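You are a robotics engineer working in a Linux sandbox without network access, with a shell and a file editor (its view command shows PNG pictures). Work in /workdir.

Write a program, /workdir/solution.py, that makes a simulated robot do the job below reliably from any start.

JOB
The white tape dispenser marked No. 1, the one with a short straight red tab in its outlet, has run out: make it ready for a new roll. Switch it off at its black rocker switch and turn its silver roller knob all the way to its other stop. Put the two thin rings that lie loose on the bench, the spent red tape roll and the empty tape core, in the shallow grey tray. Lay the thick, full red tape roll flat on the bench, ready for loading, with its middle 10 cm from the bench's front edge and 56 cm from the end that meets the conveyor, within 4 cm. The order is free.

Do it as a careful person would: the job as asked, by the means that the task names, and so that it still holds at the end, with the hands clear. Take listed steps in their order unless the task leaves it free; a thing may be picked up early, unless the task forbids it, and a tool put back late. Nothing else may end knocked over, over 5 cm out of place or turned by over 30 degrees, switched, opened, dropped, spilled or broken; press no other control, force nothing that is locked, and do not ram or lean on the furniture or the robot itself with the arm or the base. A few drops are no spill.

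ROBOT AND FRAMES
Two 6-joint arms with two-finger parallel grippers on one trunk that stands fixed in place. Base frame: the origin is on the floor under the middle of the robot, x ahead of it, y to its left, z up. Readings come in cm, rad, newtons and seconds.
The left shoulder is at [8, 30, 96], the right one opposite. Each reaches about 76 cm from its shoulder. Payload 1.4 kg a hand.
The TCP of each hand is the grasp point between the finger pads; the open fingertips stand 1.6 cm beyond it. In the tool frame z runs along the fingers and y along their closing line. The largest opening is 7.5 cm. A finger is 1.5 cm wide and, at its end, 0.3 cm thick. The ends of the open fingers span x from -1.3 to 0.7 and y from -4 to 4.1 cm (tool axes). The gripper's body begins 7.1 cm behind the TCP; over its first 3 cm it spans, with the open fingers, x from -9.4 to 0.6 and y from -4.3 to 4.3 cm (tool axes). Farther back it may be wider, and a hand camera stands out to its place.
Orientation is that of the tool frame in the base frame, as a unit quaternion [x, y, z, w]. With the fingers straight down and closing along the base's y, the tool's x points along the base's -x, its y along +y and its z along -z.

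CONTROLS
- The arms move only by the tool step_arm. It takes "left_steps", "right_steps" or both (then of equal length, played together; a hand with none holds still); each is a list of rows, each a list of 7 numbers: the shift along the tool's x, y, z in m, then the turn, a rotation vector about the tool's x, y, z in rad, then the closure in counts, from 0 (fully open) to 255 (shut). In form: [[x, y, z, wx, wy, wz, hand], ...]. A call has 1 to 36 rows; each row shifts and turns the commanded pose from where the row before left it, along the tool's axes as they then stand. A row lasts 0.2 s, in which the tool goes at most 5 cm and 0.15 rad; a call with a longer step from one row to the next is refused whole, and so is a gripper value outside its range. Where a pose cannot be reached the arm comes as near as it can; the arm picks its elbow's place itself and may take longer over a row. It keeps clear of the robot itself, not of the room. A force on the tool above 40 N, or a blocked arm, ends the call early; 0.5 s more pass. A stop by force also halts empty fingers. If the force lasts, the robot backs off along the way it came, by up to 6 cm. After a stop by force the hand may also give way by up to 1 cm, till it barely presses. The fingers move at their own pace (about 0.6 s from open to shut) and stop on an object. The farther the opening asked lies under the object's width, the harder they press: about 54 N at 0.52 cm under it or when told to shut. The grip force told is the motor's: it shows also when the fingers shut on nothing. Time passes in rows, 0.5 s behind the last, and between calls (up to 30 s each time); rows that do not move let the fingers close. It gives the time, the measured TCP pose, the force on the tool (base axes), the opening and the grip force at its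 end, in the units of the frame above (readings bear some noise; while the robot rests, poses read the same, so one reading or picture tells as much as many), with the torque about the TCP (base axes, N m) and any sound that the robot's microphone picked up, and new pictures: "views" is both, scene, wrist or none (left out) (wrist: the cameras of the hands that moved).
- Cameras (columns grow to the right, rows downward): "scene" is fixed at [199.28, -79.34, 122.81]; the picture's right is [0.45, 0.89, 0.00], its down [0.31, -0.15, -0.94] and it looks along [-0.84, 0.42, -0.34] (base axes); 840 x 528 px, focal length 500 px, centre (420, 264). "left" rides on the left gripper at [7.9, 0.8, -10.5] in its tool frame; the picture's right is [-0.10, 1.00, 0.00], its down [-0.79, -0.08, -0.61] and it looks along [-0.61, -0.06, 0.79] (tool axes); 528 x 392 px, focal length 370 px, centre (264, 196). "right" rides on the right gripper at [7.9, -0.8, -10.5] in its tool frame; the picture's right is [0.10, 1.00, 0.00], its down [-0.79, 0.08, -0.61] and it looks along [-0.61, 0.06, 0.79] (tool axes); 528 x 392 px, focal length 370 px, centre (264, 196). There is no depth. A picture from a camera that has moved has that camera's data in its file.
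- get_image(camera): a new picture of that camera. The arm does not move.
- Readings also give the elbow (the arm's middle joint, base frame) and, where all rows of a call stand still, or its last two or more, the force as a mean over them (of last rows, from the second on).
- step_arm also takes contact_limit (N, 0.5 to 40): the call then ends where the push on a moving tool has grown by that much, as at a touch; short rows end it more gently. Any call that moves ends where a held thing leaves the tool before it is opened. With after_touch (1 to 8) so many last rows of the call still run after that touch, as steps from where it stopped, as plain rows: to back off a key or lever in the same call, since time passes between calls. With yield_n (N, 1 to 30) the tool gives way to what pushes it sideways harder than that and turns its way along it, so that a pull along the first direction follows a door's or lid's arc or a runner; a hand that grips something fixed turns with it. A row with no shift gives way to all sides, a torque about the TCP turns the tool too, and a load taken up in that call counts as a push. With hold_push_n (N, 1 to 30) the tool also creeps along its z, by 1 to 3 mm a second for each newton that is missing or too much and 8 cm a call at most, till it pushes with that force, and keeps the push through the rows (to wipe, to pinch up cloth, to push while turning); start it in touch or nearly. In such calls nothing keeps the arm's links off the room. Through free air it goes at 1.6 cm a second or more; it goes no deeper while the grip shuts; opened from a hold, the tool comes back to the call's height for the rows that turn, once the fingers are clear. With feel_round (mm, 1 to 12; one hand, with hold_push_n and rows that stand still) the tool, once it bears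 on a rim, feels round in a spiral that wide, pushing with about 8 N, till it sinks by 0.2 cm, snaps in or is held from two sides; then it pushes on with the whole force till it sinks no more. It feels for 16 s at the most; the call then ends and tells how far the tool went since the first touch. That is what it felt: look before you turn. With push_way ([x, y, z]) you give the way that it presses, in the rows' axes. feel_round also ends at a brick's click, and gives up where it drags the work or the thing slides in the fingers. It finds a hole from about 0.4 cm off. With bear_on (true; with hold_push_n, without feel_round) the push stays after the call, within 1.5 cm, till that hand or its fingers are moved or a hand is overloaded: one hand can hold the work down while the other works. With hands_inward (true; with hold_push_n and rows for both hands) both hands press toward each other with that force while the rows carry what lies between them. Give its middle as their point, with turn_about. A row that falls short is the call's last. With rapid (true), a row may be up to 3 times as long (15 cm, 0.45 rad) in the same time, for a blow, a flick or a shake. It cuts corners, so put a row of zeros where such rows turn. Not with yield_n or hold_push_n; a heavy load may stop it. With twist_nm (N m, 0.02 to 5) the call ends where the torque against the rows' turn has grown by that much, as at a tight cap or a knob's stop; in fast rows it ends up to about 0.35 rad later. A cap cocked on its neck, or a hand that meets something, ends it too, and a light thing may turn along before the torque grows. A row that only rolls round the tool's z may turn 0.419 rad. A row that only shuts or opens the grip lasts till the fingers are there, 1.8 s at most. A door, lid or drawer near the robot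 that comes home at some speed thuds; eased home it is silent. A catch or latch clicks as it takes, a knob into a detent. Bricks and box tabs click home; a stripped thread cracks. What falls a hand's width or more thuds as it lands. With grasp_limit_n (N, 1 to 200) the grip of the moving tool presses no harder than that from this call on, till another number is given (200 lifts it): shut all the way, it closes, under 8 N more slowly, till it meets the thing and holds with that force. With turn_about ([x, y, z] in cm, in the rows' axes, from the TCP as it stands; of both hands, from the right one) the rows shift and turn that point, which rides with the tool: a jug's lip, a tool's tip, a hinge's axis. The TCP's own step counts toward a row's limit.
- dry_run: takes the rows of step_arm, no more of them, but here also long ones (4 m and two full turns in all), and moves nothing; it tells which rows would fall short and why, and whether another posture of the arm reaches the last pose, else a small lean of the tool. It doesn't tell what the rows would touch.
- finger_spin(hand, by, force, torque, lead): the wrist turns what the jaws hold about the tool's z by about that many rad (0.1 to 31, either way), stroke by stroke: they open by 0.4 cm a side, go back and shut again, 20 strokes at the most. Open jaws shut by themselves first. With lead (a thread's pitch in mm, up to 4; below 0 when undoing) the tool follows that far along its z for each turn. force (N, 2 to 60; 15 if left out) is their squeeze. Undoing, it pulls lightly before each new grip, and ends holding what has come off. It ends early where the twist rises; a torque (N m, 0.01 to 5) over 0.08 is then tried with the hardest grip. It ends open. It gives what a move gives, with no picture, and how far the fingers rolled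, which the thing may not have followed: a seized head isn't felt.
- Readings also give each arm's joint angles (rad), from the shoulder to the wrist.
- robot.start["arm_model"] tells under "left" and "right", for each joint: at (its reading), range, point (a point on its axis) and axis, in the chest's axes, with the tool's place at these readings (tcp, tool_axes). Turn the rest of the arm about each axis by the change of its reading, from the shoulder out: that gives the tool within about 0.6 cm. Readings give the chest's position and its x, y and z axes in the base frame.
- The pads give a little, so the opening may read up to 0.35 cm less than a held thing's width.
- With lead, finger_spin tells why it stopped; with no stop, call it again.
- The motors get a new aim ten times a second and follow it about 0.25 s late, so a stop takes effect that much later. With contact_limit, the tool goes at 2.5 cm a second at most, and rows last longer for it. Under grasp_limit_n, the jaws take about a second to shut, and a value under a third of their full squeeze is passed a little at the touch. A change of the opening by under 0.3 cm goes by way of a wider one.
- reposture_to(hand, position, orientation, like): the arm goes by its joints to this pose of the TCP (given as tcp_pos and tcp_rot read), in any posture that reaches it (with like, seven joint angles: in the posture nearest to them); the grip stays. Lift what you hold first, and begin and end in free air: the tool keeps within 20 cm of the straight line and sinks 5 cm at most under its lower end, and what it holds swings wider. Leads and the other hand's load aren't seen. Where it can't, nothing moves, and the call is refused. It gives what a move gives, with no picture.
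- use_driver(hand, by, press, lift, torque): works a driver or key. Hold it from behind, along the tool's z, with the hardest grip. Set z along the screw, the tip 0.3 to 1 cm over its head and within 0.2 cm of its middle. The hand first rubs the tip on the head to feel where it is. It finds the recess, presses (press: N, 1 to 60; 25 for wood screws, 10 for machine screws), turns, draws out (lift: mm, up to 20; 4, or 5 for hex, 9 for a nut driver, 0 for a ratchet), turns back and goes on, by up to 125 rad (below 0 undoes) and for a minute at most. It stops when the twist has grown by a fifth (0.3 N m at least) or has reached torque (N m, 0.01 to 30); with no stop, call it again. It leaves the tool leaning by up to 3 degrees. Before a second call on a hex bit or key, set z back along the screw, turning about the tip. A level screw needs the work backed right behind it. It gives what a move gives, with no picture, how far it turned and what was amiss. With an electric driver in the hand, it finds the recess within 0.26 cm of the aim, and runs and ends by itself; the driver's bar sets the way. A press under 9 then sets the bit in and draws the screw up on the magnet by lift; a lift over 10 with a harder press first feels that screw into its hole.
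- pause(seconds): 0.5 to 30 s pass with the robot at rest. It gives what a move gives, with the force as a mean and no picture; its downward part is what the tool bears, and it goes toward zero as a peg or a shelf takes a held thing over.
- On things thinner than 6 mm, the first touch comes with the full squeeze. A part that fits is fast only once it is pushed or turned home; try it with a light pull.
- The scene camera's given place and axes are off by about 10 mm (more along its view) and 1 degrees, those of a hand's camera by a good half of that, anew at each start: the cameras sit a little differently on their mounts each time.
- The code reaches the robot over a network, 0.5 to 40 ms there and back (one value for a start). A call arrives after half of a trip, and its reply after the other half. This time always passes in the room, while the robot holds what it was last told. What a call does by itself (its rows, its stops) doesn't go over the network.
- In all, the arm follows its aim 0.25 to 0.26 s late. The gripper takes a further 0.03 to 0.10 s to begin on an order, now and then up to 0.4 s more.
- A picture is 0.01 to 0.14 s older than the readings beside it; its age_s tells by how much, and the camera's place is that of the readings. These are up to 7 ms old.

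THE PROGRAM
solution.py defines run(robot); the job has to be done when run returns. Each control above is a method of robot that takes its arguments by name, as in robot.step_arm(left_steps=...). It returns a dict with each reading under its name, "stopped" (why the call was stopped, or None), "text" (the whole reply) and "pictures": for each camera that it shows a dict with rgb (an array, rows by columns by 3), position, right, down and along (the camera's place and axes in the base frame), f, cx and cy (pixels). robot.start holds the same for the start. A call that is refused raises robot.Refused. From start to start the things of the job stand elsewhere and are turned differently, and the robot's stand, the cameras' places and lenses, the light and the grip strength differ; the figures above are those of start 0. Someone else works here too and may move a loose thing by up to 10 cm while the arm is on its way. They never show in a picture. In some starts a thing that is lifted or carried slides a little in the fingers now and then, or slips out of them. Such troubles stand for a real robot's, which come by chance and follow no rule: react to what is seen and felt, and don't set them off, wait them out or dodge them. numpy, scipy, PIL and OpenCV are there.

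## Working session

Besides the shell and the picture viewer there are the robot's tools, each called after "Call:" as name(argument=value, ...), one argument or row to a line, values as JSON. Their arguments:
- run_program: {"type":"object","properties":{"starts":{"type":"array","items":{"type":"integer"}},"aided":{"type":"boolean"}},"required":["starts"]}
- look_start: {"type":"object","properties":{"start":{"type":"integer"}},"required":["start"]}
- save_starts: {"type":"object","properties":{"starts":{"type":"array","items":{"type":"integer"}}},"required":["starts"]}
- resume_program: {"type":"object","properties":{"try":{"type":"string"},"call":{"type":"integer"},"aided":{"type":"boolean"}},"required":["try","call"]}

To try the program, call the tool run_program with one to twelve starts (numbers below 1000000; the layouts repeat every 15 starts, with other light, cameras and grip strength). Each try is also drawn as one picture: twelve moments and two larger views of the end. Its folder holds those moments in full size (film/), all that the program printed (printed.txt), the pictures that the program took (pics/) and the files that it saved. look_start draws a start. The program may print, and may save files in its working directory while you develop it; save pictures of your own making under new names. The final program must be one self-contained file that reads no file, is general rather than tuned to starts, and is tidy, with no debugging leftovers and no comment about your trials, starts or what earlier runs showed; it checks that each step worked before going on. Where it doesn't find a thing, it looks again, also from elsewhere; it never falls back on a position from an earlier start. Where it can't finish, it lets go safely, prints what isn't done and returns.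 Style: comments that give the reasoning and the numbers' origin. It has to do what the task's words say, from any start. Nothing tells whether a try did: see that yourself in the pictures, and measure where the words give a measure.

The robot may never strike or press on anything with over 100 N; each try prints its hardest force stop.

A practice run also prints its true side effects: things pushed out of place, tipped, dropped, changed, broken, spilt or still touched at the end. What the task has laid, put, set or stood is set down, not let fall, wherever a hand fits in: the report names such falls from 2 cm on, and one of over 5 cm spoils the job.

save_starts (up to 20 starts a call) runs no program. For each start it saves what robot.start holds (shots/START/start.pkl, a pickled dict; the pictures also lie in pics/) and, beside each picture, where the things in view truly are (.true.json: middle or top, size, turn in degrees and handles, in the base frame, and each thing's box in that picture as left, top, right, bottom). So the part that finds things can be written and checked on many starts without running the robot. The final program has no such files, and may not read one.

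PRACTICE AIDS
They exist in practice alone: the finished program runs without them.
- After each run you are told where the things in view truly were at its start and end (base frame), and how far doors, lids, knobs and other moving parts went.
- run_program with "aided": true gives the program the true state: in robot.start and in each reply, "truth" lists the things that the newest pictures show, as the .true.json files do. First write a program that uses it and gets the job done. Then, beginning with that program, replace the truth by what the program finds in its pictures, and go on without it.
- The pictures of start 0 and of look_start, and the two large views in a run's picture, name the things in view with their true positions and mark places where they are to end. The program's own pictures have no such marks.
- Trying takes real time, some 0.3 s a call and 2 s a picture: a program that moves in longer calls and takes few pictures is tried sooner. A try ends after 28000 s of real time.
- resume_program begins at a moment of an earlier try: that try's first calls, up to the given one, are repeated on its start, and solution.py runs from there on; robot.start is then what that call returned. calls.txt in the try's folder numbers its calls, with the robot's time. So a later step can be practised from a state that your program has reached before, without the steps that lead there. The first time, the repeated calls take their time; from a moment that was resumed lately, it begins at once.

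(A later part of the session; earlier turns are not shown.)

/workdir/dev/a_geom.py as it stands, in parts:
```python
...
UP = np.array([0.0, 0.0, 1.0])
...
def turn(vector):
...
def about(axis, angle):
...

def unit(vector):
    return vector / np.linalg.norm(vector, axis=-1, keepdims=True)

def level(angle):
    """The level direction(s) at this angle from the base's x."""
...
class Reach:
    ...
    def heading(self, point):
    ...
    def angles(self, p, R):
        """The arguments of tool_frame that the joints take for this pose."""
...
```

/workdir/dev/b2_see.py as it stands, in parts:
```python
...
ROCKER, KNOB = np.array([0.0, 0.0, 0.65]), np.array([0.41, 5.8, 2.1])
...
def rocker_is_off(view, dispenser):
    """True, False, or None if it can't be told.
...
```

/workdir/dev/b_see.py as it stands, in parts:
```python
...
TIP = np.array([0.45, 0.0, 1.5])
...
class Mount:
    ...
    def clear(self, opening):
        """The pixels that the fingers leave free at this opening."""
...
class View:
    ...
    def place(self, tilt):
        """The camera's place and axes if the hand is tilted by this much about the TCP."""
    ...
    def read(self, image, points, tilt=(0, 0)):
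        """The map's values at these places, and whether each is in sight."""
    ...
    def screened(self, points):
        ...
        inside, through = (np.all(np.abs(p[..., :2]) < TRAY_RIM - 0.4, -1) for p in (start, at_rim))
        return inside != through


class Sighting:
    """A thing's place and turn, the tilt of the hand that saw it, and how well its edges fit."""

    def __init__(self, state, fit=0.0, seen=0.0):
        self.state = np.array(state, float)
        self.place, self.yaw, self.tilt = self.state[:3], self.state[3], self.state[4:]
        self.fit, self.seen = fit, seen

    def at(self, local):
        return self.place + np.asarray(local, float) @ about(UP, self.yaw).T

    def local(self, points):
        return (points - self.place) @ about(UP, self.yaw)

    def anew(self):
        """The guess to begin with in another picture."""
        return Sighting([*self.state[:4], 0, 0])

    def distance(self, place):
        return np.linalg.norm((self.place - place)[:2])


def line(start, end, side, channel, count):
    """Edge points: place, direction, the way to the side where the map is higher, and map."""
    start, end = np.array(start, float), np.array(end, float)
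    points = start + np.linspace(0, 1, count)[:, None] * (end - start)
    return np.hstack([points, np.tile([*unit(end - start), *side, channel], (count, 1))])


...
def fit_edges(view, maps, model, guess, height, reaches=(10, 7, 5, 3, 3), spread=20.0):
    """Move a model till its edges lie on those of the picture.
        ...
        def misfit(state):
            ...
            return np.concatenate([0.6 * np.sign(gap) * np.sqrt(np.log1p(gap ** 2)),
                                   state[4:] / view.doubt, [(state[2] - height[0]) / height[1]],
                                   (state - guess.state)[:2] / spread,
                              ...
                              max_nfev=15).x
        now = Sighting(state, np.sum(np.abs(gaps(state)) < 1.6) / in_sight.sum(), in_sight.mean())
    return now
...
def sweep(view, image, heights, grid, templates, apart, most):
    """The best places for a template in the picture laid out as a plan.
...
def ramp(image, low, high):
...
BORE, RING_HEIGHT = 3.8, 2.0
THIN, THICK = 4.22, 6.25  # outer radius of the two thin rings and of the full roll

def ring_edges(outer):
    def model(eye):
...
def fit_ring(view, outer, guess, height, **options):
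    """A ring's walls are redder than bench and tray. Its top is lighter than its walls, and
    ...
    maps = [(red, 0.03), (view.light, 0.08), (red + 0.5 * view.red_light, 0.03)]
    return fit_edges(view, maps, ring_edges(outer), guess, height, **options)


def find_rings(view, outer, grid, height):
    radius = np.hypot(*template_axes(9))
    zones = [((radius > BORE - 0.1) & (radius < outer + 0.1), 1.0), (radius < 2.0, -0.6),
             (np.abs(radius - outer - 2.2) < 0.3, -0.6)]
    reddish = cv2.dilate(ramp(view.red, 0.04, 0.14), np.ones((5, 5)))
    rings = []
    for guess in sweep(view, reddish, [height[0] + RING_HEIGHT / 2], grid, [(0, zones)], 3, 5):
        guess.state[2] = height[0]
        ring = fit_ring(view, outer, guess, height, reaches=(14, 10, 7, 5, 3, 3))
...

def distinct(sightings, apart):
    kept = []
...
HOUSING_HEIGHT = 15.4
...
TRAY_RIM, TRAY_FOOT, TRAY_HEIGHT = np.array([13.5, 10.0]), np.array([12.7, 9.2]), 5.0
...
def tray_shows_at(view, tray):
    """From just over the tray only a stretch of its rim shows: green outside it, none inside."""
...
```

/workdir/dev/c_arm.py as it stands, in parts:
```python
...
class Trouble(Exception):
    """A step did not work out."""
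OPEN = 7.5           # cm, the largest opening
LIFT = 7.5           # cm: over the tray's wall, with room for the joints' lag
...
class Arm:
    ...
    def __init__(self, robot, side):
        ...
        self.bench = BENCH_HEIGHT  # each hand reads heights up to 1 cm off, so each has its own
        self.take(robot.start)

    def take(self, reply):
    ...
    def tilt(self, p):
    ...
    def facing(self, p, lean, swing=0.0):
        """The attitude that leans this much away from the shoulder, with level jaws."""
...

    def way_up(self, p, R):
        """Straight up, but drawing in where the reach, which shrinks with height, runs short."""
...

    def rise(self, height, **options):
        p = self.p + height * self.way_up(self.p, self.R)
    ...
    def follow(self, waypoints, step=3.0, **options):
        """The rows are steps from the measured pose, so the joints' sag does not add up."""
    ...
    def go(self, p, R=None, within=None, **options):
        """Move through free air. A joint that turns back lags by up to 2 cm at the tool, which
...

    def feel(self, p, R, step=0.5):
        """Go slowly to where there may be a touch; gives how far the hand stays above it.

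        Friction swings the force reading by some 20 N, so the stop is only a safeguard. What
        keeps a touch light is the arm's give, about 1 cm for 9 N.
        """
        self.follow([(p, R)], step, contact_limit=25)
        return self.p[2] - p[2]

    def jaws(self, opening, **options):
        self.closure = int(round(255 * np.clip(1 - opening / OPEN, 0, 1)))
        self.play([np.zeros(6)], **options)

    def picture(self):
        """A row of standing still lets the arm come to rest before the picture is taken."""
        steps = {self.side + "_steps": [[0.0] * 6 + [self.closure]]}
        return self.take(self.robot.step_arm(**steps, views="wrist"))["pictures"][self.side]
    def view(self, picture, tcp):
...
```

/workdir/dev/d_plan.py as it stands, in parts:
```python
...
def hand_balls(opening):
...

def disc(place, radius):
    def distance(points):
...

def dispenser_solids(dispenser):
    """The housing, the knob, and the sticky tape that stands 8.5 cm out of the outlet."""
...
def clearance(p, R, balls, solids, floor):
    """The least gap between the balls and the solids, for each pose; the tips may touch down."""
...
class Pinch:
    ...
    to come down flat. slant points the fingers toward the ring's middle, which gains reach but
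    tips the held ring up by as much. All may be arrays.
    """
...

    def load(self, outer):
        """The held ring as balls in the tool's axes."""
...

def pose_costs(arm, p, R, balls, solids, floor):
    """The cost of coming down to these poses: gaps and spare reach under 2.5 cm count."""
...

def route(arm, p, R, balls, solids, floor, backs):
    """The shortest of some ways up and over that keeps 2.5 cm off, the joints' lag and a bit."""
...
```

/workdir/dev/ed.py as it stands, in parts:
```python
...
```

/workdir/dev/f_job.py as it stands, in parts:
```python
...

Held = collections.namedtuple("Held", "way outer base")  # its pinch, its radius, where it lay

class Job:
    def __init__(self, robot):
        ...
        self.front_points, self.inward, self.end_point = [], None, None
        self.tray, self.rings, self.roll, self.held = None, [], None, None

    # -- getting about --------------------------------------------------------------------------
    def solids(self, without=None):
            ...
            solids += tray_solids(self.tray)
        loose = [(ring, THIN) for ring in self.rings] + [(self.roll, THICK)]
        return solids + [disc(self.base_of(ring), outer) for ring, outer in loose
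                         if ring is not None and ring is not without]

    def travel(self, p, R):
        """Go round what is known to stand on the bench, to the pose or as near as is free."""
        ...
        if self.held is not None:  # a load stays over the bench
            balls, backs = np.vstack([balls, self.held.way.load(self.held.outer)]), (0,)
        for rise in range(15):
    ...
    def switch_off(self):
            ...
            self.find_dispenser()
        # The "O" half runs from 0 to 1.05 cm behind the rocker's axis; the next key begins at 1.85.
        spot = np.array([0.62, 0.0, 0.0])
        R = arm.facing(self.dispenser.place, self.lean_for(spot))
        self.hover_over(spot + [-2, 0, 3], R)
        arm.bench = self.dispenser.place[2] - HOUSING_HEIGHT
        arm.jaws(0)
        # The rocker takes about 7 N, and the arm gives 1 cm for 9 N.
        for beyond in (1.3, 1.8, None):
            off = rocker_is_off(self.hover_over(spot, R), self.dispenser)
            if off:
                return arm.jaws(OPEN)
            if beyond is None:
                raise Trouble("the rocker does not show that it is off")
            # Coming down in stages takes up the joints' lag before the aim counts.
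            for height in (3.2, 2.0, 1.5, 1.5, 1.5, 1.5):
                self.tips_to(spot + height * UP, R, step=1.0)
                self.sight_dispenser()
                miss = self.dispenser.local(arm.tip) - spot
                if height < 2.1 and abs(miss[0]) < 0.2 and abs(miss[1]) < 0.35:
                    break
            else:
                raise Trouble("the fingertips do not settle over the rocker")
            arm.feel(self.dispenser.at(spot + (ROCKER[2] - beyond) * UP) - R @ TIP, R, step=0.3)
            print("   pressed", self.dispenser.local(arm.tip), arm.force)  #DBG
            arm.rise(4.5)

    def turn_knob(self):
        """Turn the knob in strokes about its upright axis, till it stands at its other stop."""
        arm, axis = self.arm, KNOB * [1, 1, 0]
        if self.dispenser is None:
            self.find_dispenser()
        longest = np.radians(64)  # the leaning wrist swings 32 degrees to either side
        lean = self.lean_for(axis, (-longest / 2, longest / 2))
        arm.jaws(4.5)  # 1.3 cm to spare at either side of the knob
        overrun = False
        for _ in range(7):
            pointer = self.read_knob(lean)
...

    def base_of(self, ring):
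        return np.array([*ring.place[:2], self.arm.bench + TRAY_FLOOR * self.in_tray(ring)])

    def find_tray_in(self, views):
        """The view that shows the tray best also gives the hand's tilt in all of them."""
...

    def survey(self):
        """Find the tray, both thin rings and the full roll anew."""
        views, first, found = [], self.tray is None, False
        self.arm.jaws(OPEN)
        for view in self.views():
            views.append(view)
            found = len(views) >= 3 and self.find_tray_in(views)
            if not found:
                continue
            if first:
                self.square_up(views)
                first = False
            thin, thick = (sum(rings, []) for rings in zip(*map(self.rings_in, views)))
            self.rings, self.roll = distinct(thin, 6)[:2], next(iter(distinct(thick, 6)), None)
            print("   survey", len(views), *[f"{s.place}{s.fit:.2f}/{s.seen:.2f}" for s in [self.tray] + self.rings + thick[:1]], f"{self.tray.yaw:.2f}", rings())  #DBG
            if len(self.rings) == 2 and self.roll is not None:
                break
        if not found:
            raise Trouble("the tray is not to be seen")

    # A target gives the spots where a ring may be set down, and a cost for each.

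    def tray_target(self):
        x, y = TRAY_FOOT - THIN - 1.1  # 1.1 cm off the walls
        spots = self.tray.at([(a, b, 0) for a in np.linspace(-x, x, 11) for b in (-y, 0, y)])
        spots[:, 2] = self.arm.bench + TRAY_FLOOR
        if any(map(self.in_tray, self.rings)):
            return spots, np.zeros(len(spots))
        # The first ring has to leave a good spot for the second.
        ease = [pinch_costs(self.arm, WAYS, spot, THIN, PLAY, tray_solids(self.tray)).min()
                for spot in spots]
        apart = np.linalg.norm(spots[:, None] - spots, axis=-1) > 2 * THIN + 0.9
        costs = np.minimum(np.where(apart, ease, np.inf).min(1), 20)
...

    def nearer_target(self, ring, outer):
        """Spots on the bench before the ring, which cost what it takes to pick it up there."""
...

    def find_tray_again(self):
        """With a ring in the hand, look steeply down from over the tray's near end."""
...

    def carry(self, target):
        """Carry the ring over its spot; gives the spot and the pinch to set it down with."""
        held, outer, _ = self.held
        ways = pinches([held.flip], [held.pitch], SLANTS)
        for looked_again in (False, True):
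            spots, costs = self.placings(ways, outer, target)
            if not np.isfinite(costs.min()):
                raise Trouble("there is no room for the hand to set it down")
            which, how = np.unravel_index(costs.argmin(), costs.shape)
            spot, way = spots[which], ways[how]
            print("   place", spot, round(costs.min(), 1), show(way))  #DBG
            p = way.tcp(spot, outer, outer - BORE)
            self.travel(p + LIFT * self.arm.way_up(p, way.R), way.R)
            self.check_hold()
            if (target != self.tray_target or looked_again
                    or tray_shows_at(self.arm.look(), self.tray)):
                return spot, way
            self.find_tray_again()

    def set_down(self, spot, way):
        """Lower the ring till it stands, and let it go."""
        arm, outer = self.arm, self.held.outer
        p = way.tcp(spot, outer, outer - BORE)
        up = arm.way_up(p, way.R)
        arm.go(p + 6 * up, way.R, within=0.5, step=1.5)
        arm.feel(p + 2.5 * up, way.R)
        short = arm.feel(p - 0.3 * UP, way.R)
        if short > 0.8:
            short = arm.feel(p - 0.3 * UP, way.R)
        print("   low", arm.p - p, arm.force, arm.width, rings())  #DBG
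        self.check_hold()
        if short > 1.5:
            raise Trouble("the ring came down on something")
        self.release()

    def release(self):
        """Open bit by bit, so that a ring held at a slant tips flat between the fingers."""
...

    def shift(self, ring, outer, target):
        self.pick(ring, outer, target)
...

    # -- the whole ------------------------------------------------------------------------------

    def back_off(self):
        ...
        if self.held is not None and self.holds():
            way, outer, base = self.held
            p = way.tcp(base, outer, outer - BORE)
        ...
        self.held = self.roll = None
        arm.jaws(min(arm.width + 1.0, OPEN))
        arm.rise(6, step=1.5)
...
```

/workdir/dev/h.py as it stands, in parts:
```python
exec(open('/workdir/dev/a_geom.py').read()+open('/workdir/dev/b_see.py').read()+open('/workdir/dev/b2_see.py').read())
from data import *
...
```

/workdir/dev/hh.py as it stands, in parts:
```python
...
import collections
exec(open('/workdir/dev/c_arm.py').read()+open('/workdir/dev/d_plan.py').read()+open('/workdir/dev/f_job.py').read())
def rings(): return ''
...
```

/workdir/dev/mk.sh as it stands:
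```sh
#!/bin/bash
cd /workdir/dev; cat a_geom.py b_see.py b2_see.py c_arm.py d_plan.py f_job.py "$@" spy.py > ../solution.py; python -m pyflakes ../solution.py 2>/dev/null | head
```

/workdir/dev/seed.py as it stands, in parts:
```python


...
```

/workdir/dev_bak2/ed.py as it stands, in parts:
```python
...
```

View /tmp/a.png

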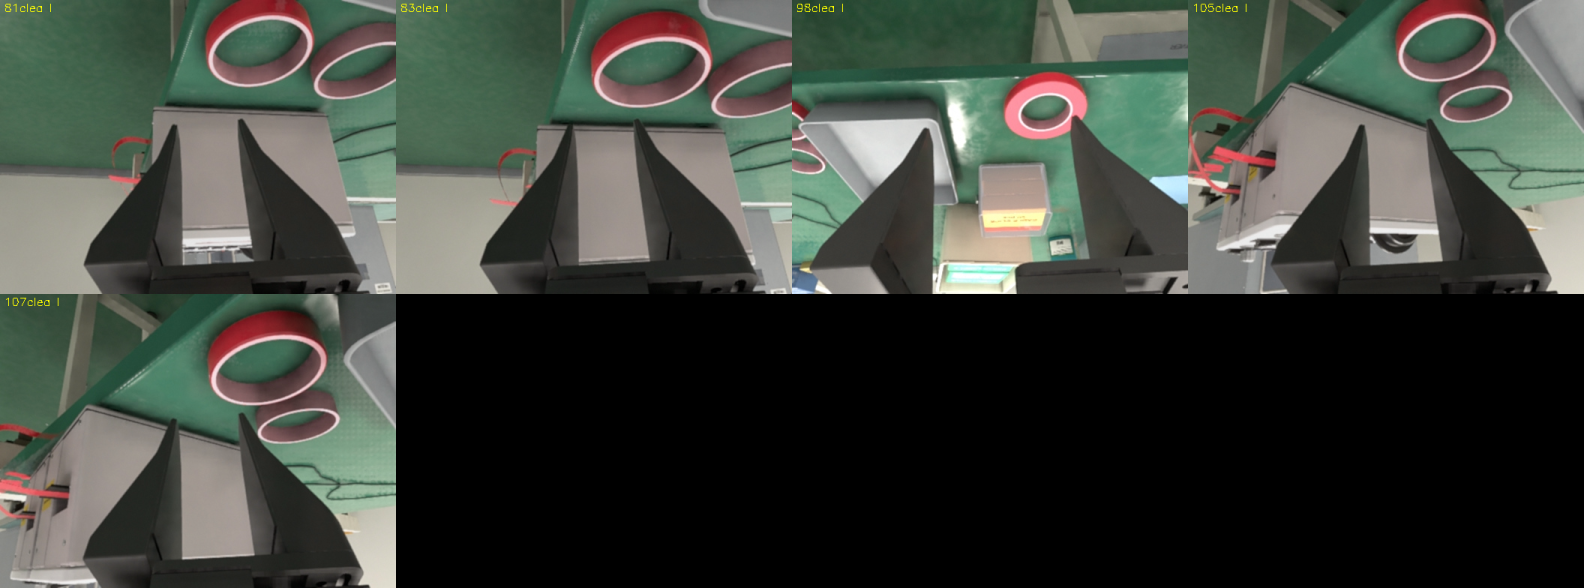

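```bash
cd /workdir/dev; python - <<'E'
from ed import F
f=F('b_see.py')
f.rep('''        return inside != through
''','''        return (inside != through) & (start[..., 2] < TRAY_HEIGHT)
''')
f.between('class Sighting:','    def distance(self, place)','''class Sighting:
    """A thing's place and turn, the tilt of the hand that saw it, and how well its edges fit.

    The state of a ring that leans on something has two more numbers, its own tilt.
    """

    def __init__(self, state, fit=0.0, seen=0.0):
        self.state = np.array(state, float)
        self.place, self.yaw = self.state[:3], self.state[3]
        self.tilt, self.lean = self.state[4:6], self.state[6:]
        self.flat = not len(self.lean)
        self.fit, self.seen = fit, seen

    @property
    def frame(self):
        return turn([0, 0, self.yaw] if self.flat else [*self.lean, 0])

    def at(self, local):
        return self.place + np.asarray(local, float) @ self.frame.T

    def local(self, points):
        return (points - self.place) @ self.frame

    def anew(self):
        """The guess to begin with in another picture."""
        return Sighting([*self.state[:4], 0, 0, *self.lean])

''')
f.between('''                                   state[4:] / view.doubt''','''        now = Sighting(state, np.sum''','''                                   state[4:6] / view.doubt, [(state[2] - height[0]) / height[1]],
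                                   (state - guess.state)[:2] / spread,
                                   (state - now.state)[[0, 1, 3]] / [8, 8, 0.5],
                                   (state - now.state)[6:] / 0.5])
        state = least_squares(misfit, now.state, max_nfev=15,
                              x_scale=[1] * 3 + [0.05] * len(now.state[3:])).x
''')
f.rep('''def find_rings(view, outer, grid, height):
    radius''','''def reddish(view):
    """Spread a little, since a thin ring's top edge is nearly white."""
    return cv2.dilate(ramp(view.red, 0.04, 0.14), np.ones((5, 5)))


def find_rings(view, outer, grid, height):
    radius''')
f.rep('''    reddish = cv2.dilate(ramp(view.red, 0.04, 0.14), np.ones((5, 5)))
    rings = []
    for guess in sweep(view, reddish, [height[0] + RING_HEIGHT / 2], grid, [(0, zones)], 3, 5):
''','''    rings, middle = [], height[0] + RING_HEIGHT / 2
    for guess in sweep(view, reddish(view), [middle], grid, [(0, zones)], 3, 5):
''')
f.rep('''def distinct(sightings, apart):''','''def leaning_guesses(view, outer, grid, floor, most):
    """Poses with the ring's lowest point on the floor, for which it is red and its surround not."""
    red = reddish(view)
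    plan, free = view.read(red, grid + (floor + 3) * UP)
    near = cv2.blur(plan * free, (25, 25)) > 0.08
    places = grid[::2, ::2][near[::2, ::2]]
    if not len(places):
        return []
    circle = level(np.linspace(0, 2 * np.pi, 16, endpoint=False))
    zones = [(np.vstack([(outer - 0.2) * circle + 0.3 * UP, (BORE + 0.2) * circle + 1.7 * UP]), 1),
             ((outer + 1.8) * circle + UP, -0.6), (1.2 * circle[::4] + UP, -0.4)]
    guesses = []
    for angle in np.radians(np.arange(6, 90, 13)):
        for axis in circle[::2 if angle < 0.4 else 1]:
            frame, z = about(axis, angle), floor + outer * np.sin(angle)
            score = 0
            for points, weight in zones:
                values, free = view.read(red, places[:, None] + z * UP + points @ frame.T)
                score = score + weight * np.where(free, values, 0.4).mean(1)
            guess = Sighting([*places[score.argmax(), :2], z, 0, 0, 0, *angle * axis[:2]],
                             score.max())
            if guess.fit > 0.3 and guess.local(view.eye)[2] > 6:  # else its other face is seen
                guesses.append(guess)
    return sorted(guesses, key=lambda guess: -guess.fit)[:most]


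def find_leaning_rings(view, outer, grid, floor):
    """A ring that has slipped out of the fingers may lean on the tray or on another ring."""
    rings = []
    for guess in leaning_guesses(view, outer, grid, floor, 12):
        ring = fit_ring(view, outer, guess, (guess.place[2], 2.0), reaches=(14, 10, 7, 5, 3, 3))
        lowest = ring.place[2] - outer * np.hypot(*ring.frame[2, :2]) - floor
        if ring.fit > 0.75 and ring.seen > 0.5 and -1.5 < lowest < RING_HEIGHT + 2:
            lies = np.linalg.norm(ring.lean) < 0.1 and lowest < 1.0
            rings.append(Sighting(ring.state[:6], ring.fit, ring.seen) if lies else ring)
    return distinct(rings, 5)


def distinct(sightings, apart):''')
f.save()
E
cat > t20.py <<'E'
from hh import *
J,V,ds=replay('012_start34')
ims=[]
for d,T in ds:
    i=int(''.join(c for c in d['tag'] if c.isdigit()))
    if 165<i<183:
        v=V(d); v.tray=J.tray; t=time.time()
        out=[]
        for outer in (THICK,THIN):
            rs=find_leaning_rings(v,outer,AREA,78.2)
            print(d['tag'],outer,round(time.time()-t,1),[(r.at([0,0,1]),np.degrees(r.lean),round(r.fit,2),round(r.seen,2)) for r in rs])
            out+=[(r,ring_edges(outer)) for r in rs]
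        ims.append(overlay(v,out,d['tag']))
sheet(ims,4,s=.75)
E
python t20.py
```

```text
167lay_ 6.25 1.5 []
167lay_ 4.22 3.0 []
169lay_ 6.25 1.7 [(array([58.92, 11.87, 80.54]), array([  5.75, -11.45]), 0.93, 0.82)]
169lay_ 4.22 3.4 []
171lay_ 6.25 2.1 []
171lay_ 4.22 3.9 [(array([67.58,  4.76, 79.06]), array([], dtype=float64), 0.8, 1.0)]
173lay_ 6.25 1.6 [(array([58.86, 11.81, 80.59]), array([  5.59, -11.76]), 0.93, 0.84)]
173lay_ 4.22 3.0 []
175lay_ 6.25 1.6 []
175lay_ 4.22 2.7 []
177lay_ 6.25 1.2 []
177lay_ 4.22 2.3 [(array([67.32,  4.56, 79.22]), array([], dtype=float64), 0.86, 0.95)]
179lay_ 6.25 0.5 []
179lay_ 4.22 0.9 []
182lay_ 6.25 1.8 [(array([59.19, 11.98, 80.52]), array([  5.17, -12.1 ]), 0.93, 0.8)]
182lay_ 4.22 3.8 []
```

View /tmp/a.png

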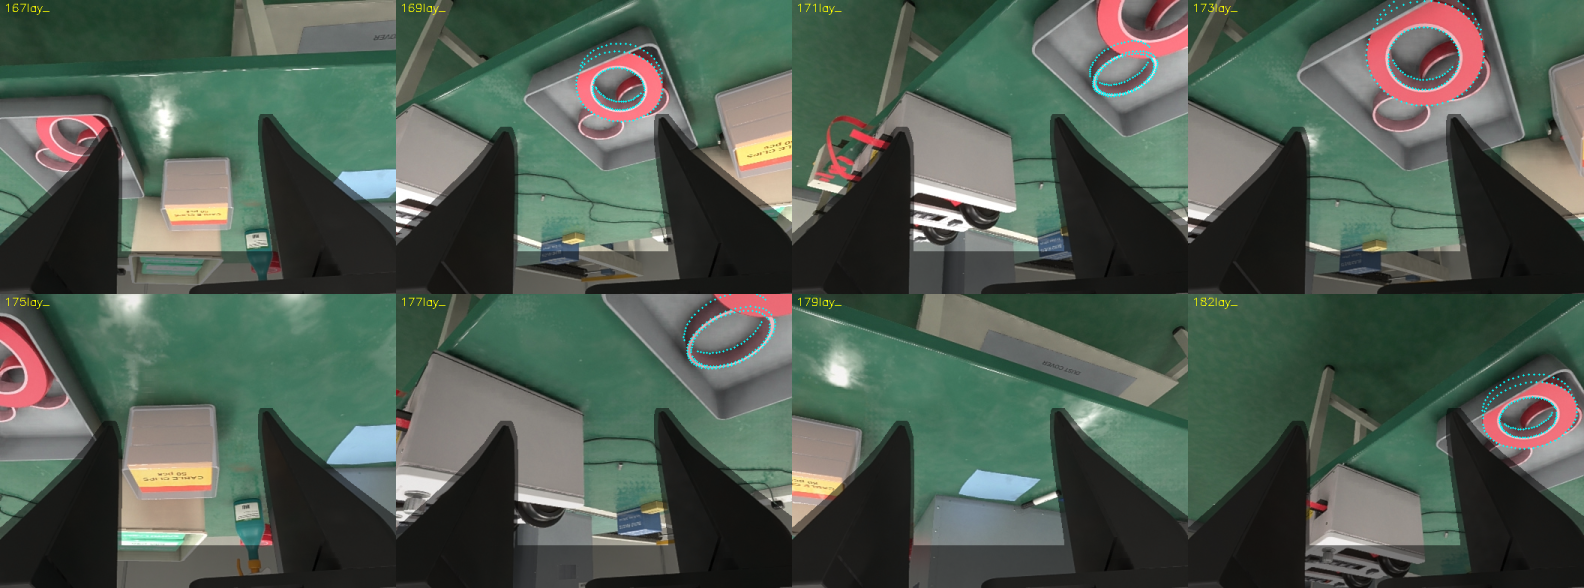

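```bash
cd /workdir/dev; python - <<'E'
from ed import F
f=F('c_arm.py')
f.between('    def way_up(self, p, R):','    def rise(','''    def way_up(self, p, R, up=UP):
        """Straight up, but drawing in where the reach, which shrinks with height, runs short."""
        draw = np.clip(2.0 - self.room(p + LIFT * up, R), 0, 3) / LIFT
        return up - np.expand_dims(draw, -1) * level(self.reach.heading(p))

''')
f.save()
f=F('d_plan.py')
f.between('def disc(place, radius):','def dispenser_solids','''def disc(place, frame, radius):
    def distance(points):
        local = (points - place) @ frame
        out = np.linalg.norm(local[..., :2], axis=-1) - radius
        up = np.abs(local[..., 2] - RING_HEIGHT / 2) - RING_HEIGHT / 2
        return np.hypot(np.maximum(out, 0), np.maximum(up, 0)) + np.minimum(np.maximum(out, up), 0)
    return distance


''')
f.between('''    tips the held ring up by as much. All may be arrays.''','    def load(self, outer):','''    tips the held ring up by as much. These four may be arrays. frame holds the ring's axes.
    """

    def __init__(self, flip, pitch, azimuth, slant, frame=np.eye(3)):
        self.flip, self.pitch, self.azimuth, self.slant = flip, pitch, azimuth, slant
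        out = level(azimuth)
        closing = out * np.expand_dims(flip, -1)
        upright = np.stack([np.cross(closing, -UP), closing, 0 * closing - UP], -1)
        self.frame, self.out, self.up = frame, out @ frame.T, frame[:, 2]
        self.R = (frame @ turn(np.cross(UP, out) * np.expand_dims(slant, -1)) @ upright
                  @ about([0, -1, 0], pitch))

    def __getitem__(self, which):
        return Pinch(self.flip[which], self.pitch[which], self.azimuth[which], self.slant[which],
                     self.frame)

    def on(self, ring):
        frame = np.eye(3) if ring.flat else ring.frame
        return Pinch(self.flip, self.pitch, self.azimuth, self.slant, frame)

    def tcp(self, place, outer, opening):
        """The TCP with the ring's wall between the tips and the lower one at the ring's foot."""
        rise = np.multiply.outer(0.1 + opening / 2 * np.sin(self.slant), self.up)
        return place + self.out * (BORE + outer) / 2 + rise - self.R @ TIP

''')
f.between('def pose_costs(','def route(','''def pose_costs(arm, p, R, up, balls, solids):
    """The cost of coming down to these poses: gaps and spare reach under 2.5 cm count."""
    costs = np.full(len(p), np.inf)
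    up = arm.way_up(p, R, up)
    room = np.minimum(arm.room(p, R), arm.room(p + LIFT * up, R) + 0.5)
    ok = room > 0.7
    p, R, up = p[ok], R[ok], up[ok]
    gap = np.min([clearance(p + rise * up, R, balls, solids, arm.bench)
                  for rise in (0, 2.5, 5, LIFT)], 0)
    roll = arm.reach.angles(p, R)[:, 3]  # counts a little, as it takes time to unwind
    costs[ok] = np.where(gap > 0.6, np.maximum(2.5 - gap, 0) ** 2
                         + 0.4 * np.maximum(2.5 - room[ok], 0) ** 2 + 0.1 * roll ** 2, np.inf)
    return costs


def pinch_costs(arm, ways, place, outer, spare, solids):
    """Upright fingers at the ring's near side cost least; spare is the jaws' play on its wall."""
    opening = outer - BORE + spare
    p = ways.tcp(place, outer, opening)
    # At a leaning ring's low side the bench keeps the outer finger from going all the way in.
    lowest = (p + ways.R @ TIP)[:, 2] - opening / 2 * np.abs(ways.R[:, 2, 1])
    return (pose_costs(arm, p, ways.R, ways.up, hand_balls(opening), solids)
            + (ways.slant / 0.25) ** 2 + (ways.pitch - 0.5) ** 2
            + np.maximum(ways.out @ level(arm.reach.heading(place)), 0)
            + (np.maximum(min(arm.bench, place[2]) - lowest, 0) / 0.3) ** 2)


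''')
f.save()

f=F('f_job.py')
f.rep('''[disc(self.base_of(ring), outer) for ring, outer in loose''','''[disc(self.base_of(ring), ring.frame, outer) for ring, outer in loose''')
# rocker
f.between('''        # The "O" half runs from 0''','    def turn_knob(self):','''        # The "O" half runs from 0 to 1.05 cm behind the rocker's axis; the next key begins at 1.85.
        spot = np.array([0.6, 0.0, 0.0])
        R = arm.facing(self.dispenser.place, self.lean_for(spot))
        self.hover_over(spot + [-2, 0, 3], R)
        arm.bench = self.dispenser.place[2] - HOUSING_HEIGHT
        arm.jaws(0)
        # The rocker takes about 7 N, and the arm gives 1 cm for 9 N.
        for beyond in (1.3, 1.7, None):
            if self.read_rocker(R):
                return arm.jaws(OPEN)
            if beyond is None:
                raise Trouble("the rocker does not go over")
            # Coming down in stages takes up the joints' lag before the aim counts.
            for height in (3.2, 2.0, 1.5, 1.5, 1.5, 1.5):
                self.tips_to(spot + height * UP, R, step=1.0)
                self.sight_dispenser()
                miss = self.dispenser.local(arm.tip) - spot
                if height < 2.1 and abs(miss[0]) < 0.2 and abs(miss[1]) < 0.35:
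                    break
            else:
                raise Trouble("the fingertips do not settle over the rocker")
            # An arm that gives way upward also stretches, by a fifth as much; the aim undoes that.
            aim = spot + ROCKER - beyond * np.array([0.2, 0, 1])
            arm.feel(self.dispenser.at(aim) - R @ TIP, R, step=0.3)
            print("   pressed", self.dispenser.local(arm.tip), arm.force)  #DBG
            arm.rise(4.5)

    def read_rocker(self, R):
        """Whether it is off. Its face can glare from one place, so there are several."""
        for spot in ((-0.8, 0, -0.5), (-2, 0, 0), (-1.5, 1.5, -0.5), (-1.5, -1.5, 1)):
            off = rocker_is_off(self.hover_over(np.array(spot), R), self.dispenser)
            if off is not None:
                return off
        raise Trouble("the rocker's marks cannot be read")

''')
f.rep('''    def base_of(self, ring):
        return np.array([*ring.place[:2], self.arm.bench + TRAY_FLOOR * self.in_tray(ring)])
''','''    def base_of(self, ring):
        z = self.arm.bench + TRAY_FLOOR * self.in_tray(ring) if ring.flat else ring.place[2]
        return np.array([*ring.place[:2], z])
''')
f.save()
E
grep -n "def rings_in" -A32 f_job.py | head -5
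```

```text
344:    def rings_in(self, view):
345-        """The thin rings and the full rolls in a view; where both sizes fit, the better counts."""
346-        view.tray = self.tray
347-        thin, thick = (find_rings(view, outer, AREA, self.floor()) for outer in (THIN, THICK))
348-        view.tray = None
```

```bash
cd /workdir/dev; python - <<'E'
from ed import F
f=F('b_see.py')
f.rep('''def ring_edges(outer):''','''class Ring(Sighting):
    def __init__(self, outer, *sighting):
        super().__init__(*sighting)
        self.outer, self.wall = outer, outer - BORE


def ring_edges(outer):''')
f.rep('''    return fit_edges(view, maps, ring_edges(outer), guess, height, **options)
''','''    seen = fit_edges(view, maps, ring_edges(outer), guess, height, **options)
    return Ring(outer, seen.state, seen.fit, seen.seen)
''')
f.rep('def find_rings(view, outer, grid, height):','def find_flat_rings(view, outer, grid, height):')
f.rep('''def find_leaning_rings(view, outer, grid, floor):
    """A ring that has slipped out of the fingers may lean on the tray or on another ring."""
    rings = []
''','''def find_leaning_rings(view, outer, grid, height):
    """A ring that has slipped out of the fingers may lean on the tray or on another ring."""
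    rings, floor = [], height[0]
''')
f.rep('Sighting(ring.state[:6], ring.fit, ring.seen) if lies','Ring(outer, ring.state[:6], ring.fit, ring.seen) if lies')
f.save()

f=F('c_arm.py')
f.rep('''        self.take(robot.start)
''','''        self.tried = []  # the attitudes of pinches that have come to nothing
        self.take(robot.start)
''')
f.save()

f=F('f_job.py')
f.rep('''Held = collections.namedtuple("Held", "way outer base")  # its pinch, its radius, where it lay''',
'''Held = collections.namedtuple("Held", "way ring")  # the pinch, and the ring as it lay''')
f.rep('''        self.tray, self.rings, self.roll, self.held = None, [], None, None
''','''        self.tray, self.rings, self.held, self.surveyed = None, [], None, False
''')
f.between('''        loose = [(ring, THIN)''','''    def travel(self''','''        return solids + [disc(self.base_of(ring), ring.frame, ring.outer) for ring in self.rings
                         if ring is not without]

''')
f.rep('self.held.way.load(self.held.outer)','self.held.way.load(self.held.ring.outer)')
f.between('    def rings_in(self, view):','    # A target gives','''    def survey(self):
        """Find the tray, both thin rings and the full roll, unless all is as it was last seen."""
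        if self.surveyed:
            return
        self.arm.jaws(OPEN)
        first, more, views = self.tray is None, self.views(), []
        for view in more:
            views.append(view)
            if len(views) >= 3 and self.find_tray_in(views):
                break
        else:
            raise Trouble("the tray is not to be seen")
        if first:
            self.square_up(views)
        found = []
        for batch in itertools.chain([views], ([view] for view in more)):
            for finder in (find_flat_rings, find_leaning_rings):
                for view, outer in itertools.product(batch, (THIN, THICK)):
                    view.tray = self.tray
                    found += finder(view, outer, AREA, self.floor())
                self.rings = distinct(found, 3.5)  # where both sizes fit, the better counts
                self.rings = self.of_size(THIN)[:2] + self.of_size(THICK)[:1]
                print("   survey", len(batch), finder.__name__[5:9], *[f"{s.place}{np.degrees(s.lean) if not s.flat else ''}{s.fit:.2f}/{s.seen:.2f}" for s in [self.tray] + self.rings], f"{self.tray.yaw:.2f}", rings())  #DBG
                # A full roll that has dropped into the tray covers what else is in it.
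                if len(self.rings) == 3 or any(map(self.in_tray, self.of_size(THICK))):
                    self.surveyed = True
                    return

    def of_size(self, outer):
        return [ring for ring in self.rings if ring.outer == outer]

''')
f.rep('''        if any(map(self.in_tray, self.rings)):
            return spots''','''        if any(map(self.in_tray, self.of_size(THIN))):
            return spots''')
f.between('    def nearer_target(self','    def find_tray_again','''    def nearer_target(self, ring):
        """Spots on the bench before the ring, which cost what it takes to pick it up there."""
        point, inward = self.front()
        spots = np.array([ring.place - nearer * inward + aside * np.cross(UP, inward)
                          for nearer in (4, 6, 8, 10, 12, 15) for aside in (-3, -1.5, 0, 1.5, 3)])
        spots = spots[(spots - point) @ inward > ring.outer + 2] * [1, 1, 0]
        costs = [pinch_costs(self.left, WAYS, spot + self.left.bench * UP, ring.outer, SPARE,
                             self.solids(ring)).min() for spot in spots]
        return lambda: (spots + self.arm.bench * UP, np.array(costs))

    def placings(self, ways, ring, target):
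        """The target's spots, and the cost of each way to set the ring down at each."""
        solids, (spots, costs) = self.solids(ring), target()
        circle = level(np.linspace(0, 2 * np.pi, 36))
        outline = np.vstack([ring.outer * circle, BORE * circle]) + 1.5 * UP
        table = np.full((len(spots), len(ways.flip)), np.inf)
        for row, spot, cost in zip(table, spots, costs):
            gap = min(solid(spot + outline).min() for solid in solids)
            if gap > 0.3:
                row[:] = (pinch_costs(self.arm, ways, spot, ring.outer, PLAY, solids) + cost
                          + 2 * max(1.2 - gap, 0))
        return spots, table

    def pickings(self, ways, ring):
        """What has failed costs more, so that the next try is another."""
        ways = ways.on(ring)
        costs = pinch_costs(self.arm, ways, self.base_of(ring), ring.outer, SPARE, self.solids(ring))
        return costs + sum(2 * np.exp(-(angle_between(ways.R, R) / 0.4) ** 2)
                           for R in self.arm.tried)

    def best_pinch(self, ring, target):
        """The pinch for which picking up and setting down together cost least, and that cost."""
        kinds = 2 * len(PITCHES)
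        picking = self.pickings(WAYS, ring).reshape(kinds, -1)
        placing = self.placings(WAYS, ring, target)[1].min(0, initial=np.inf)
        costs = picking + placing.reshape(kinds, -1).min(1, keepdims=True)
        print("   pinch", self.arm.side, round(picking.ravel()[costs.argmin()], 1), round(costs.min(), 1), show(WAYS[costs.argmin()]))  #DBG
        return WAYS[costs.argmin()].on(ring), costs.min()

    def sight_ring(self, ring, way, back):
        """Bring the ring's place, and the bench's height as this hand reads it, up to date.

        Backing along the fingers keeps the ring in the picture. Where the pinch's own attitude
        leaves no room for that, the nearest one that does is taken.
        """
        arm, ways, base = self.arm, WAYS.on(ring), self.base_of(ring)
        p = ways.tcp(base, ring.outer, ring.wall + SPARE) - back * ways.R[:, :, 2] + UP
        free = ((clearance(p, ways.R, hand_balls(arm.width), self.solids(), arm.bench) > 1.0)
                & (arm.room(p, ways.R) > 0.5))
        best = np.argmin(angle_between(ways.R, way.R) + 9 * ~free)
        self.travel(p[best], ways.R[best])
        view = arm.look()
        view.tray = self.tray
        seen = fit_ring(view, ring.outer, ring.anew(), (base[2], 0.8 if ring.flat else 1.5),
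                        reaches=(24, 16, 10, 7, 5, 3, 3), spread=2.0)
        print("   ring", seen.place, np.degrees(seen.lean), round(seen.fit, 2), round(seen.seen, 2), "tip", self.arm.tip, show(ways[best]), rings())  #DBG
        if seen.fit < 0.55 or seen.seen < 0.3 or seen.distance(ring.place) > 3.5:
            raise Trouble("a ring is not where it was")
        ring.place[:], ring.lean[:] = seen.place, seen.lean
        if ring.flat:
            arm.bench += seen.place[2] - base[2]

    def approach(self, ring, target):
        """Come up to the ring with two looks at it; gives the pinch, which they may change."""
        self.arm.jaws(ring.wall + SPARE)
        for _ in range(3):
            way, cost = self.best_pinch(ring, target)
            if not np.isfinite(cost):
                break
            for back in (12, 7):
                self.sight_ring(ring, way, back)
                if not np.isfinite(self.pickings(way[None], ring)[0]):
                    break
            else:
                return way.on(ring)
        raise Trouble("there is no way to take hold of a ring and set it down")

    def pick(self, ring, target):
        """Pinch the ring's wall and lift it."""
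        arm, self.surveyed = self.arm, False
        way, base = self.approach(ring, target), self.base_of(ring)
        arm.tried.append(way.R)
        p = way.tcp(base, ring.outer, ring.wall + SPARE)
        up = arm.way_up(p, way.R, way.up)
        if angle_between(arm.R, way.R) > 0.25:
            self.travel(p + LIFT * up, way.R)
        arm.go(p + 3.2 * up, way.R, within=0.35, step=1.2)
        # Aiming 0.4 cm into the bench makes sure of a deep hold; a ring's top is 2 cm higher.
        if arm.lower(p - 0.4 * way.up, way.R) > 1.5:
            raise Trouble("a finger came down on something")
        print("   down", arm.p - p, arm.force)  #DBG
        # Slanted fingers lift the lower tip as they close, so the hand sinks meanwhile.
        sink = p - way.tcp(base, ring.outer, ring.wall)
        arm.jaws(ring.wall + SPARE / 2)
        arm.follow([(arm.p - sink / 2, arm.R)])
        arm.closure = 255
        arm.follow([(arm.p - sink / 2, arm.R)], grasp_limit_n=200)
        arm.jaws(0)
        print("   shut", arm.p - p, arm.force, arm.width)  #DBG
        self.held = Held(way, ring)
        self.check_hold()
        self.rings.remove(ring)
        arm.rise(LIFT, within=0.8, step=1.5)
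        self.check_hold()

    def holds(self):
        """The opening reads up to 0.35 cm less than the wall is thick, and 0.02 on nothing."""
        wall = self.held.ring.wall
        return max(wall - 0.6, 0.08) < self.arm.width < wall + 0.9

    def check_hold(self):
        if not self.holds():
            raise Trouble("the ring is not in the fingers")

''')
f.between('    def carry(self, target):','    def release(self):','''    def carry(self, target):
        """Carry the ring over its spot; gives the TCP and the attitude that set it down."""
        held, ring = self.held
        ways = pinches([held.flip], [held.pitch], SLANTS)
        for looked_again in (False, True):
            spots, costs = self.placings(ways, ring, target)
            if not np.isfinite(costs.min()):
                raise Trouble("there is no room for the hand to set it down")
            which, how = np.unravel_index(costs.argmin(), costs.shape)
            way = ways[how]
            print("   place", spots[which], round(costs.min(), 1), show(way))  #DBG
            p = way.tcp(spots[which], ring.outer, ring.wall)
            self.travel(p + LIFT * self.arm.way_up(p, way.R), way.R)
            self.check_hold()
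            if (target != self.tray_target or looked_again
                    or tray_shows_at(self.arm.look(), self.tray)):
                return p, way.R
            self.find_tray_again()

    def set_down(self, p, R):
        """Lower the ring till it stands, and let it go."""
        arm = self.arm
        up = arm.way_up(p, R)
        arm.go(p + 6 * up, R, within=0.5, step=1.5)
        arm.feel(p + 2.5 * up, R)
        short = arm.lower(p - 0.3 * UP, R)
        print("   low", arm.p - p, arm.force, arm.width, rings())  #DBG
        self.check_hold()
        # A ring that was pinched at a slant hangs up to 1.5 cm lower; the tray's rim is 5 cm high.
        if short > 2.6:
            raise Trouble("the ring came down on something")
        self.release()

''')
f.between('    def shift(self, ring','    # -- the whole','''    def shift(self, ring, target):
        self.pick(ring, target)
        self.set_down(*self.carry(target))
        self.arm.tried.clear()

    def move_ring(self, ring, target):
        """The left hand reaches tray and goal. A ring that it gets at only with its fingers
        slanted by over 35 degrees (cost 9) is first brought nearer, by whichever hand does so
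        more easily."""
        if self.pickings(WAYS, ring).min() > 9:
            nearer, costs = self.nearer_target(ring), {}
            for self.arm in (self.right, self.left):
                if self.arm.mount is not None:
                    costs[self.arm] = self.best_pinch(ring, nearer)[1]
            if min(costs, key=costs.get) is self.right and np.isfinite(costs[self.right]):
                self.park()
                self.arm = self.right
                self.attempt(lambda: self.shift(ring, nearer), 1)
                self.attempt(self.park, 2)
                self.arm = self.left
                return
            if not np.isfinite(self.best_pinch(ring, target)[1]):
                target = nearer
        self.shift(ring, target)

    def clear_rings(self):
        """Put the thin rings in the tray, the nearer first; each time a new look tells the rest."""
        for _ in range(6):
            self.survey()
            loose = [ring for ring in self.of_size(THIN) if not self.stowed(ring)]
            if not loose:
                break
            nearest = min(loose, key=lambda ring: ring.distance([*self.arm.reach.foot, 0]))
            self.move_ring(nearest, self.tray_target)
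        if sum(map(self.stowed, self.of_size(THIN))) < 2:
            raise Trouble("not both thin rings are to be seen in the tray")

    def stowed(self, ring):
        """In the tray, and not hanging on its rim."""
        top = ring.at([0, 0, RING_HEIGHT])[2] + ring.outer * np.hypot(*ring.frame[2, :2])
        return self.in_tray(ring) and top < self.arm.bench + TRAY_HEIGHT + 0.5

    def lay_roll(self):
        """The spot is taken within 2 cm of the goal, and is seen to about 0.7 cm."""
        for tries_left in (3, 2, 1, 0):
            self.survey()
            if not self.of_size(THICK):
                raise Trouble("the full roll is not to be seen")
            roll, = self.of_size(THICK)
            print("   goal", self.goal(), roll.place)  #DBG
            if roll.flat and not self.in_tray(roll) and roll.distance(self.goal()) < 2.7:
                return
            if tries_left:
                self.move_ring(roll, self.goal_target)
        raise Trouble("the full roll does not lie at its place")

''')
f.between('''            way, outer, base = self.held''','''        arm.jaws(min(arm.width + 1.0''','''            way, ring = self.held
            p = way.tcp(self.base_of(ring), ring.outer, ring.wall)
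            if arm.p[2] < p[2] + LIFT - 1:
                arm.rise(p[2] + LIFT - arm.p[2], step=1.5)
            self.travel(p + LIFT * arm.way_up(p, way.R), way.R)
            arm.lower(p - 0.3 * UP, way.R)
            self.release()
        self.held, self.surveyed = None, False
''')
f.save()
f=F('c_arm.py')
f.between('    def feel(self','    def jaws(','''    def feel(self, p, R, step=0.5):
        """Go slowly to where there may be a touch.

        Friction swings the force reading by some 20 N, so the stop is only a safeguard. What
        keeps a touch light is the arm's give, about 1 cm for 9 N.
        """
        self.follow([(p, R)], step, contact_limit=25)

    def lower(self, p, R):
        """Gives how far the hand stays above the place; a second go tells a touch from lag."""
        self.feel(p, R)
        if self.p[2] - p[2] > 0.8:
            self.feel(p, R)
        return self.p[2] - p[2]

''')
f.save()
f=F('a_geom.py')
f.rep('''def unit(vector):''','''def angle_between(frames, frame):
    return np.arccos(np.clip((np.sum(frames * frame, axis=(-2, -1)) - 1) / 2, -1, 1))


def unit(vector):''')
f.save()
E
cat > x3.py <<'E'


# dev: let rings fall on purpose, to practise finding and picking them where they come to lie
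def dropper(job, plan):
    """plan: list of (outer, tray-local x, tray-local y) for the ring's middle"""
    carry = job.carry
    def my_carry(target):
        way, ring = job.held
        if plan and plan[0][0] == ring.outer and job.arm is job.left:
            _, x, y = plan.pop(0)
            spot = job.tray.at([x, y, 0]); spot[2] = job.arm.bench
            ways = pinches([way.flip], [way.pitch], SLANTS)
            c = pinch_costs(job.arm, ways, spot + 1.5 * UP, ring.outer, PLAY, [s for d in job.dispensers for s in dispenser_solids(d)])
            w = ways[c.argmin()]
            job.travel(w.tcp(spot + 8.5 * UP, ring.outer, ring.wall), w.R)
            job.arm.jaws(ring.wall + 3); job.arm.jaws(OPEN); job.arm.look()
            print("DROP", x, y, show(w), rings()); job.arm.tried.clear()
            raise Trouble("dropped on purpose")
        return carry(target)
    job.carry = my_carry


def run(robot):
    import random
    job = seeded(robot)
    rnd = random.Random(str(robot.start['left_tcp_pos']) + str(TRUTH['tape roll']['centre']))
    plan = [(THIN, rnd.uniform(-8, -3), s * rnd.uniform(7, 13)) for s in (-1, -1)][:NTHIN]
    plan += [(THICK, rnd.uniform(-7, -3), s * rnd.uniform(3, 15)) for s in (1, -1, 1, -1)][:NTHICK]
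    dropper(job, plan)
    job.work(job.left, [(job.clear_rings, NTHIN + 3, "the thin rings are not both in the tray"),
                        (job.lay_roll, NTHICK + 3, "the full roll is not laid ready")])
NTHIN, NTHICK = 2, 3
E
./mk.sh seed.py x3.py
```

```text
(no output)
```

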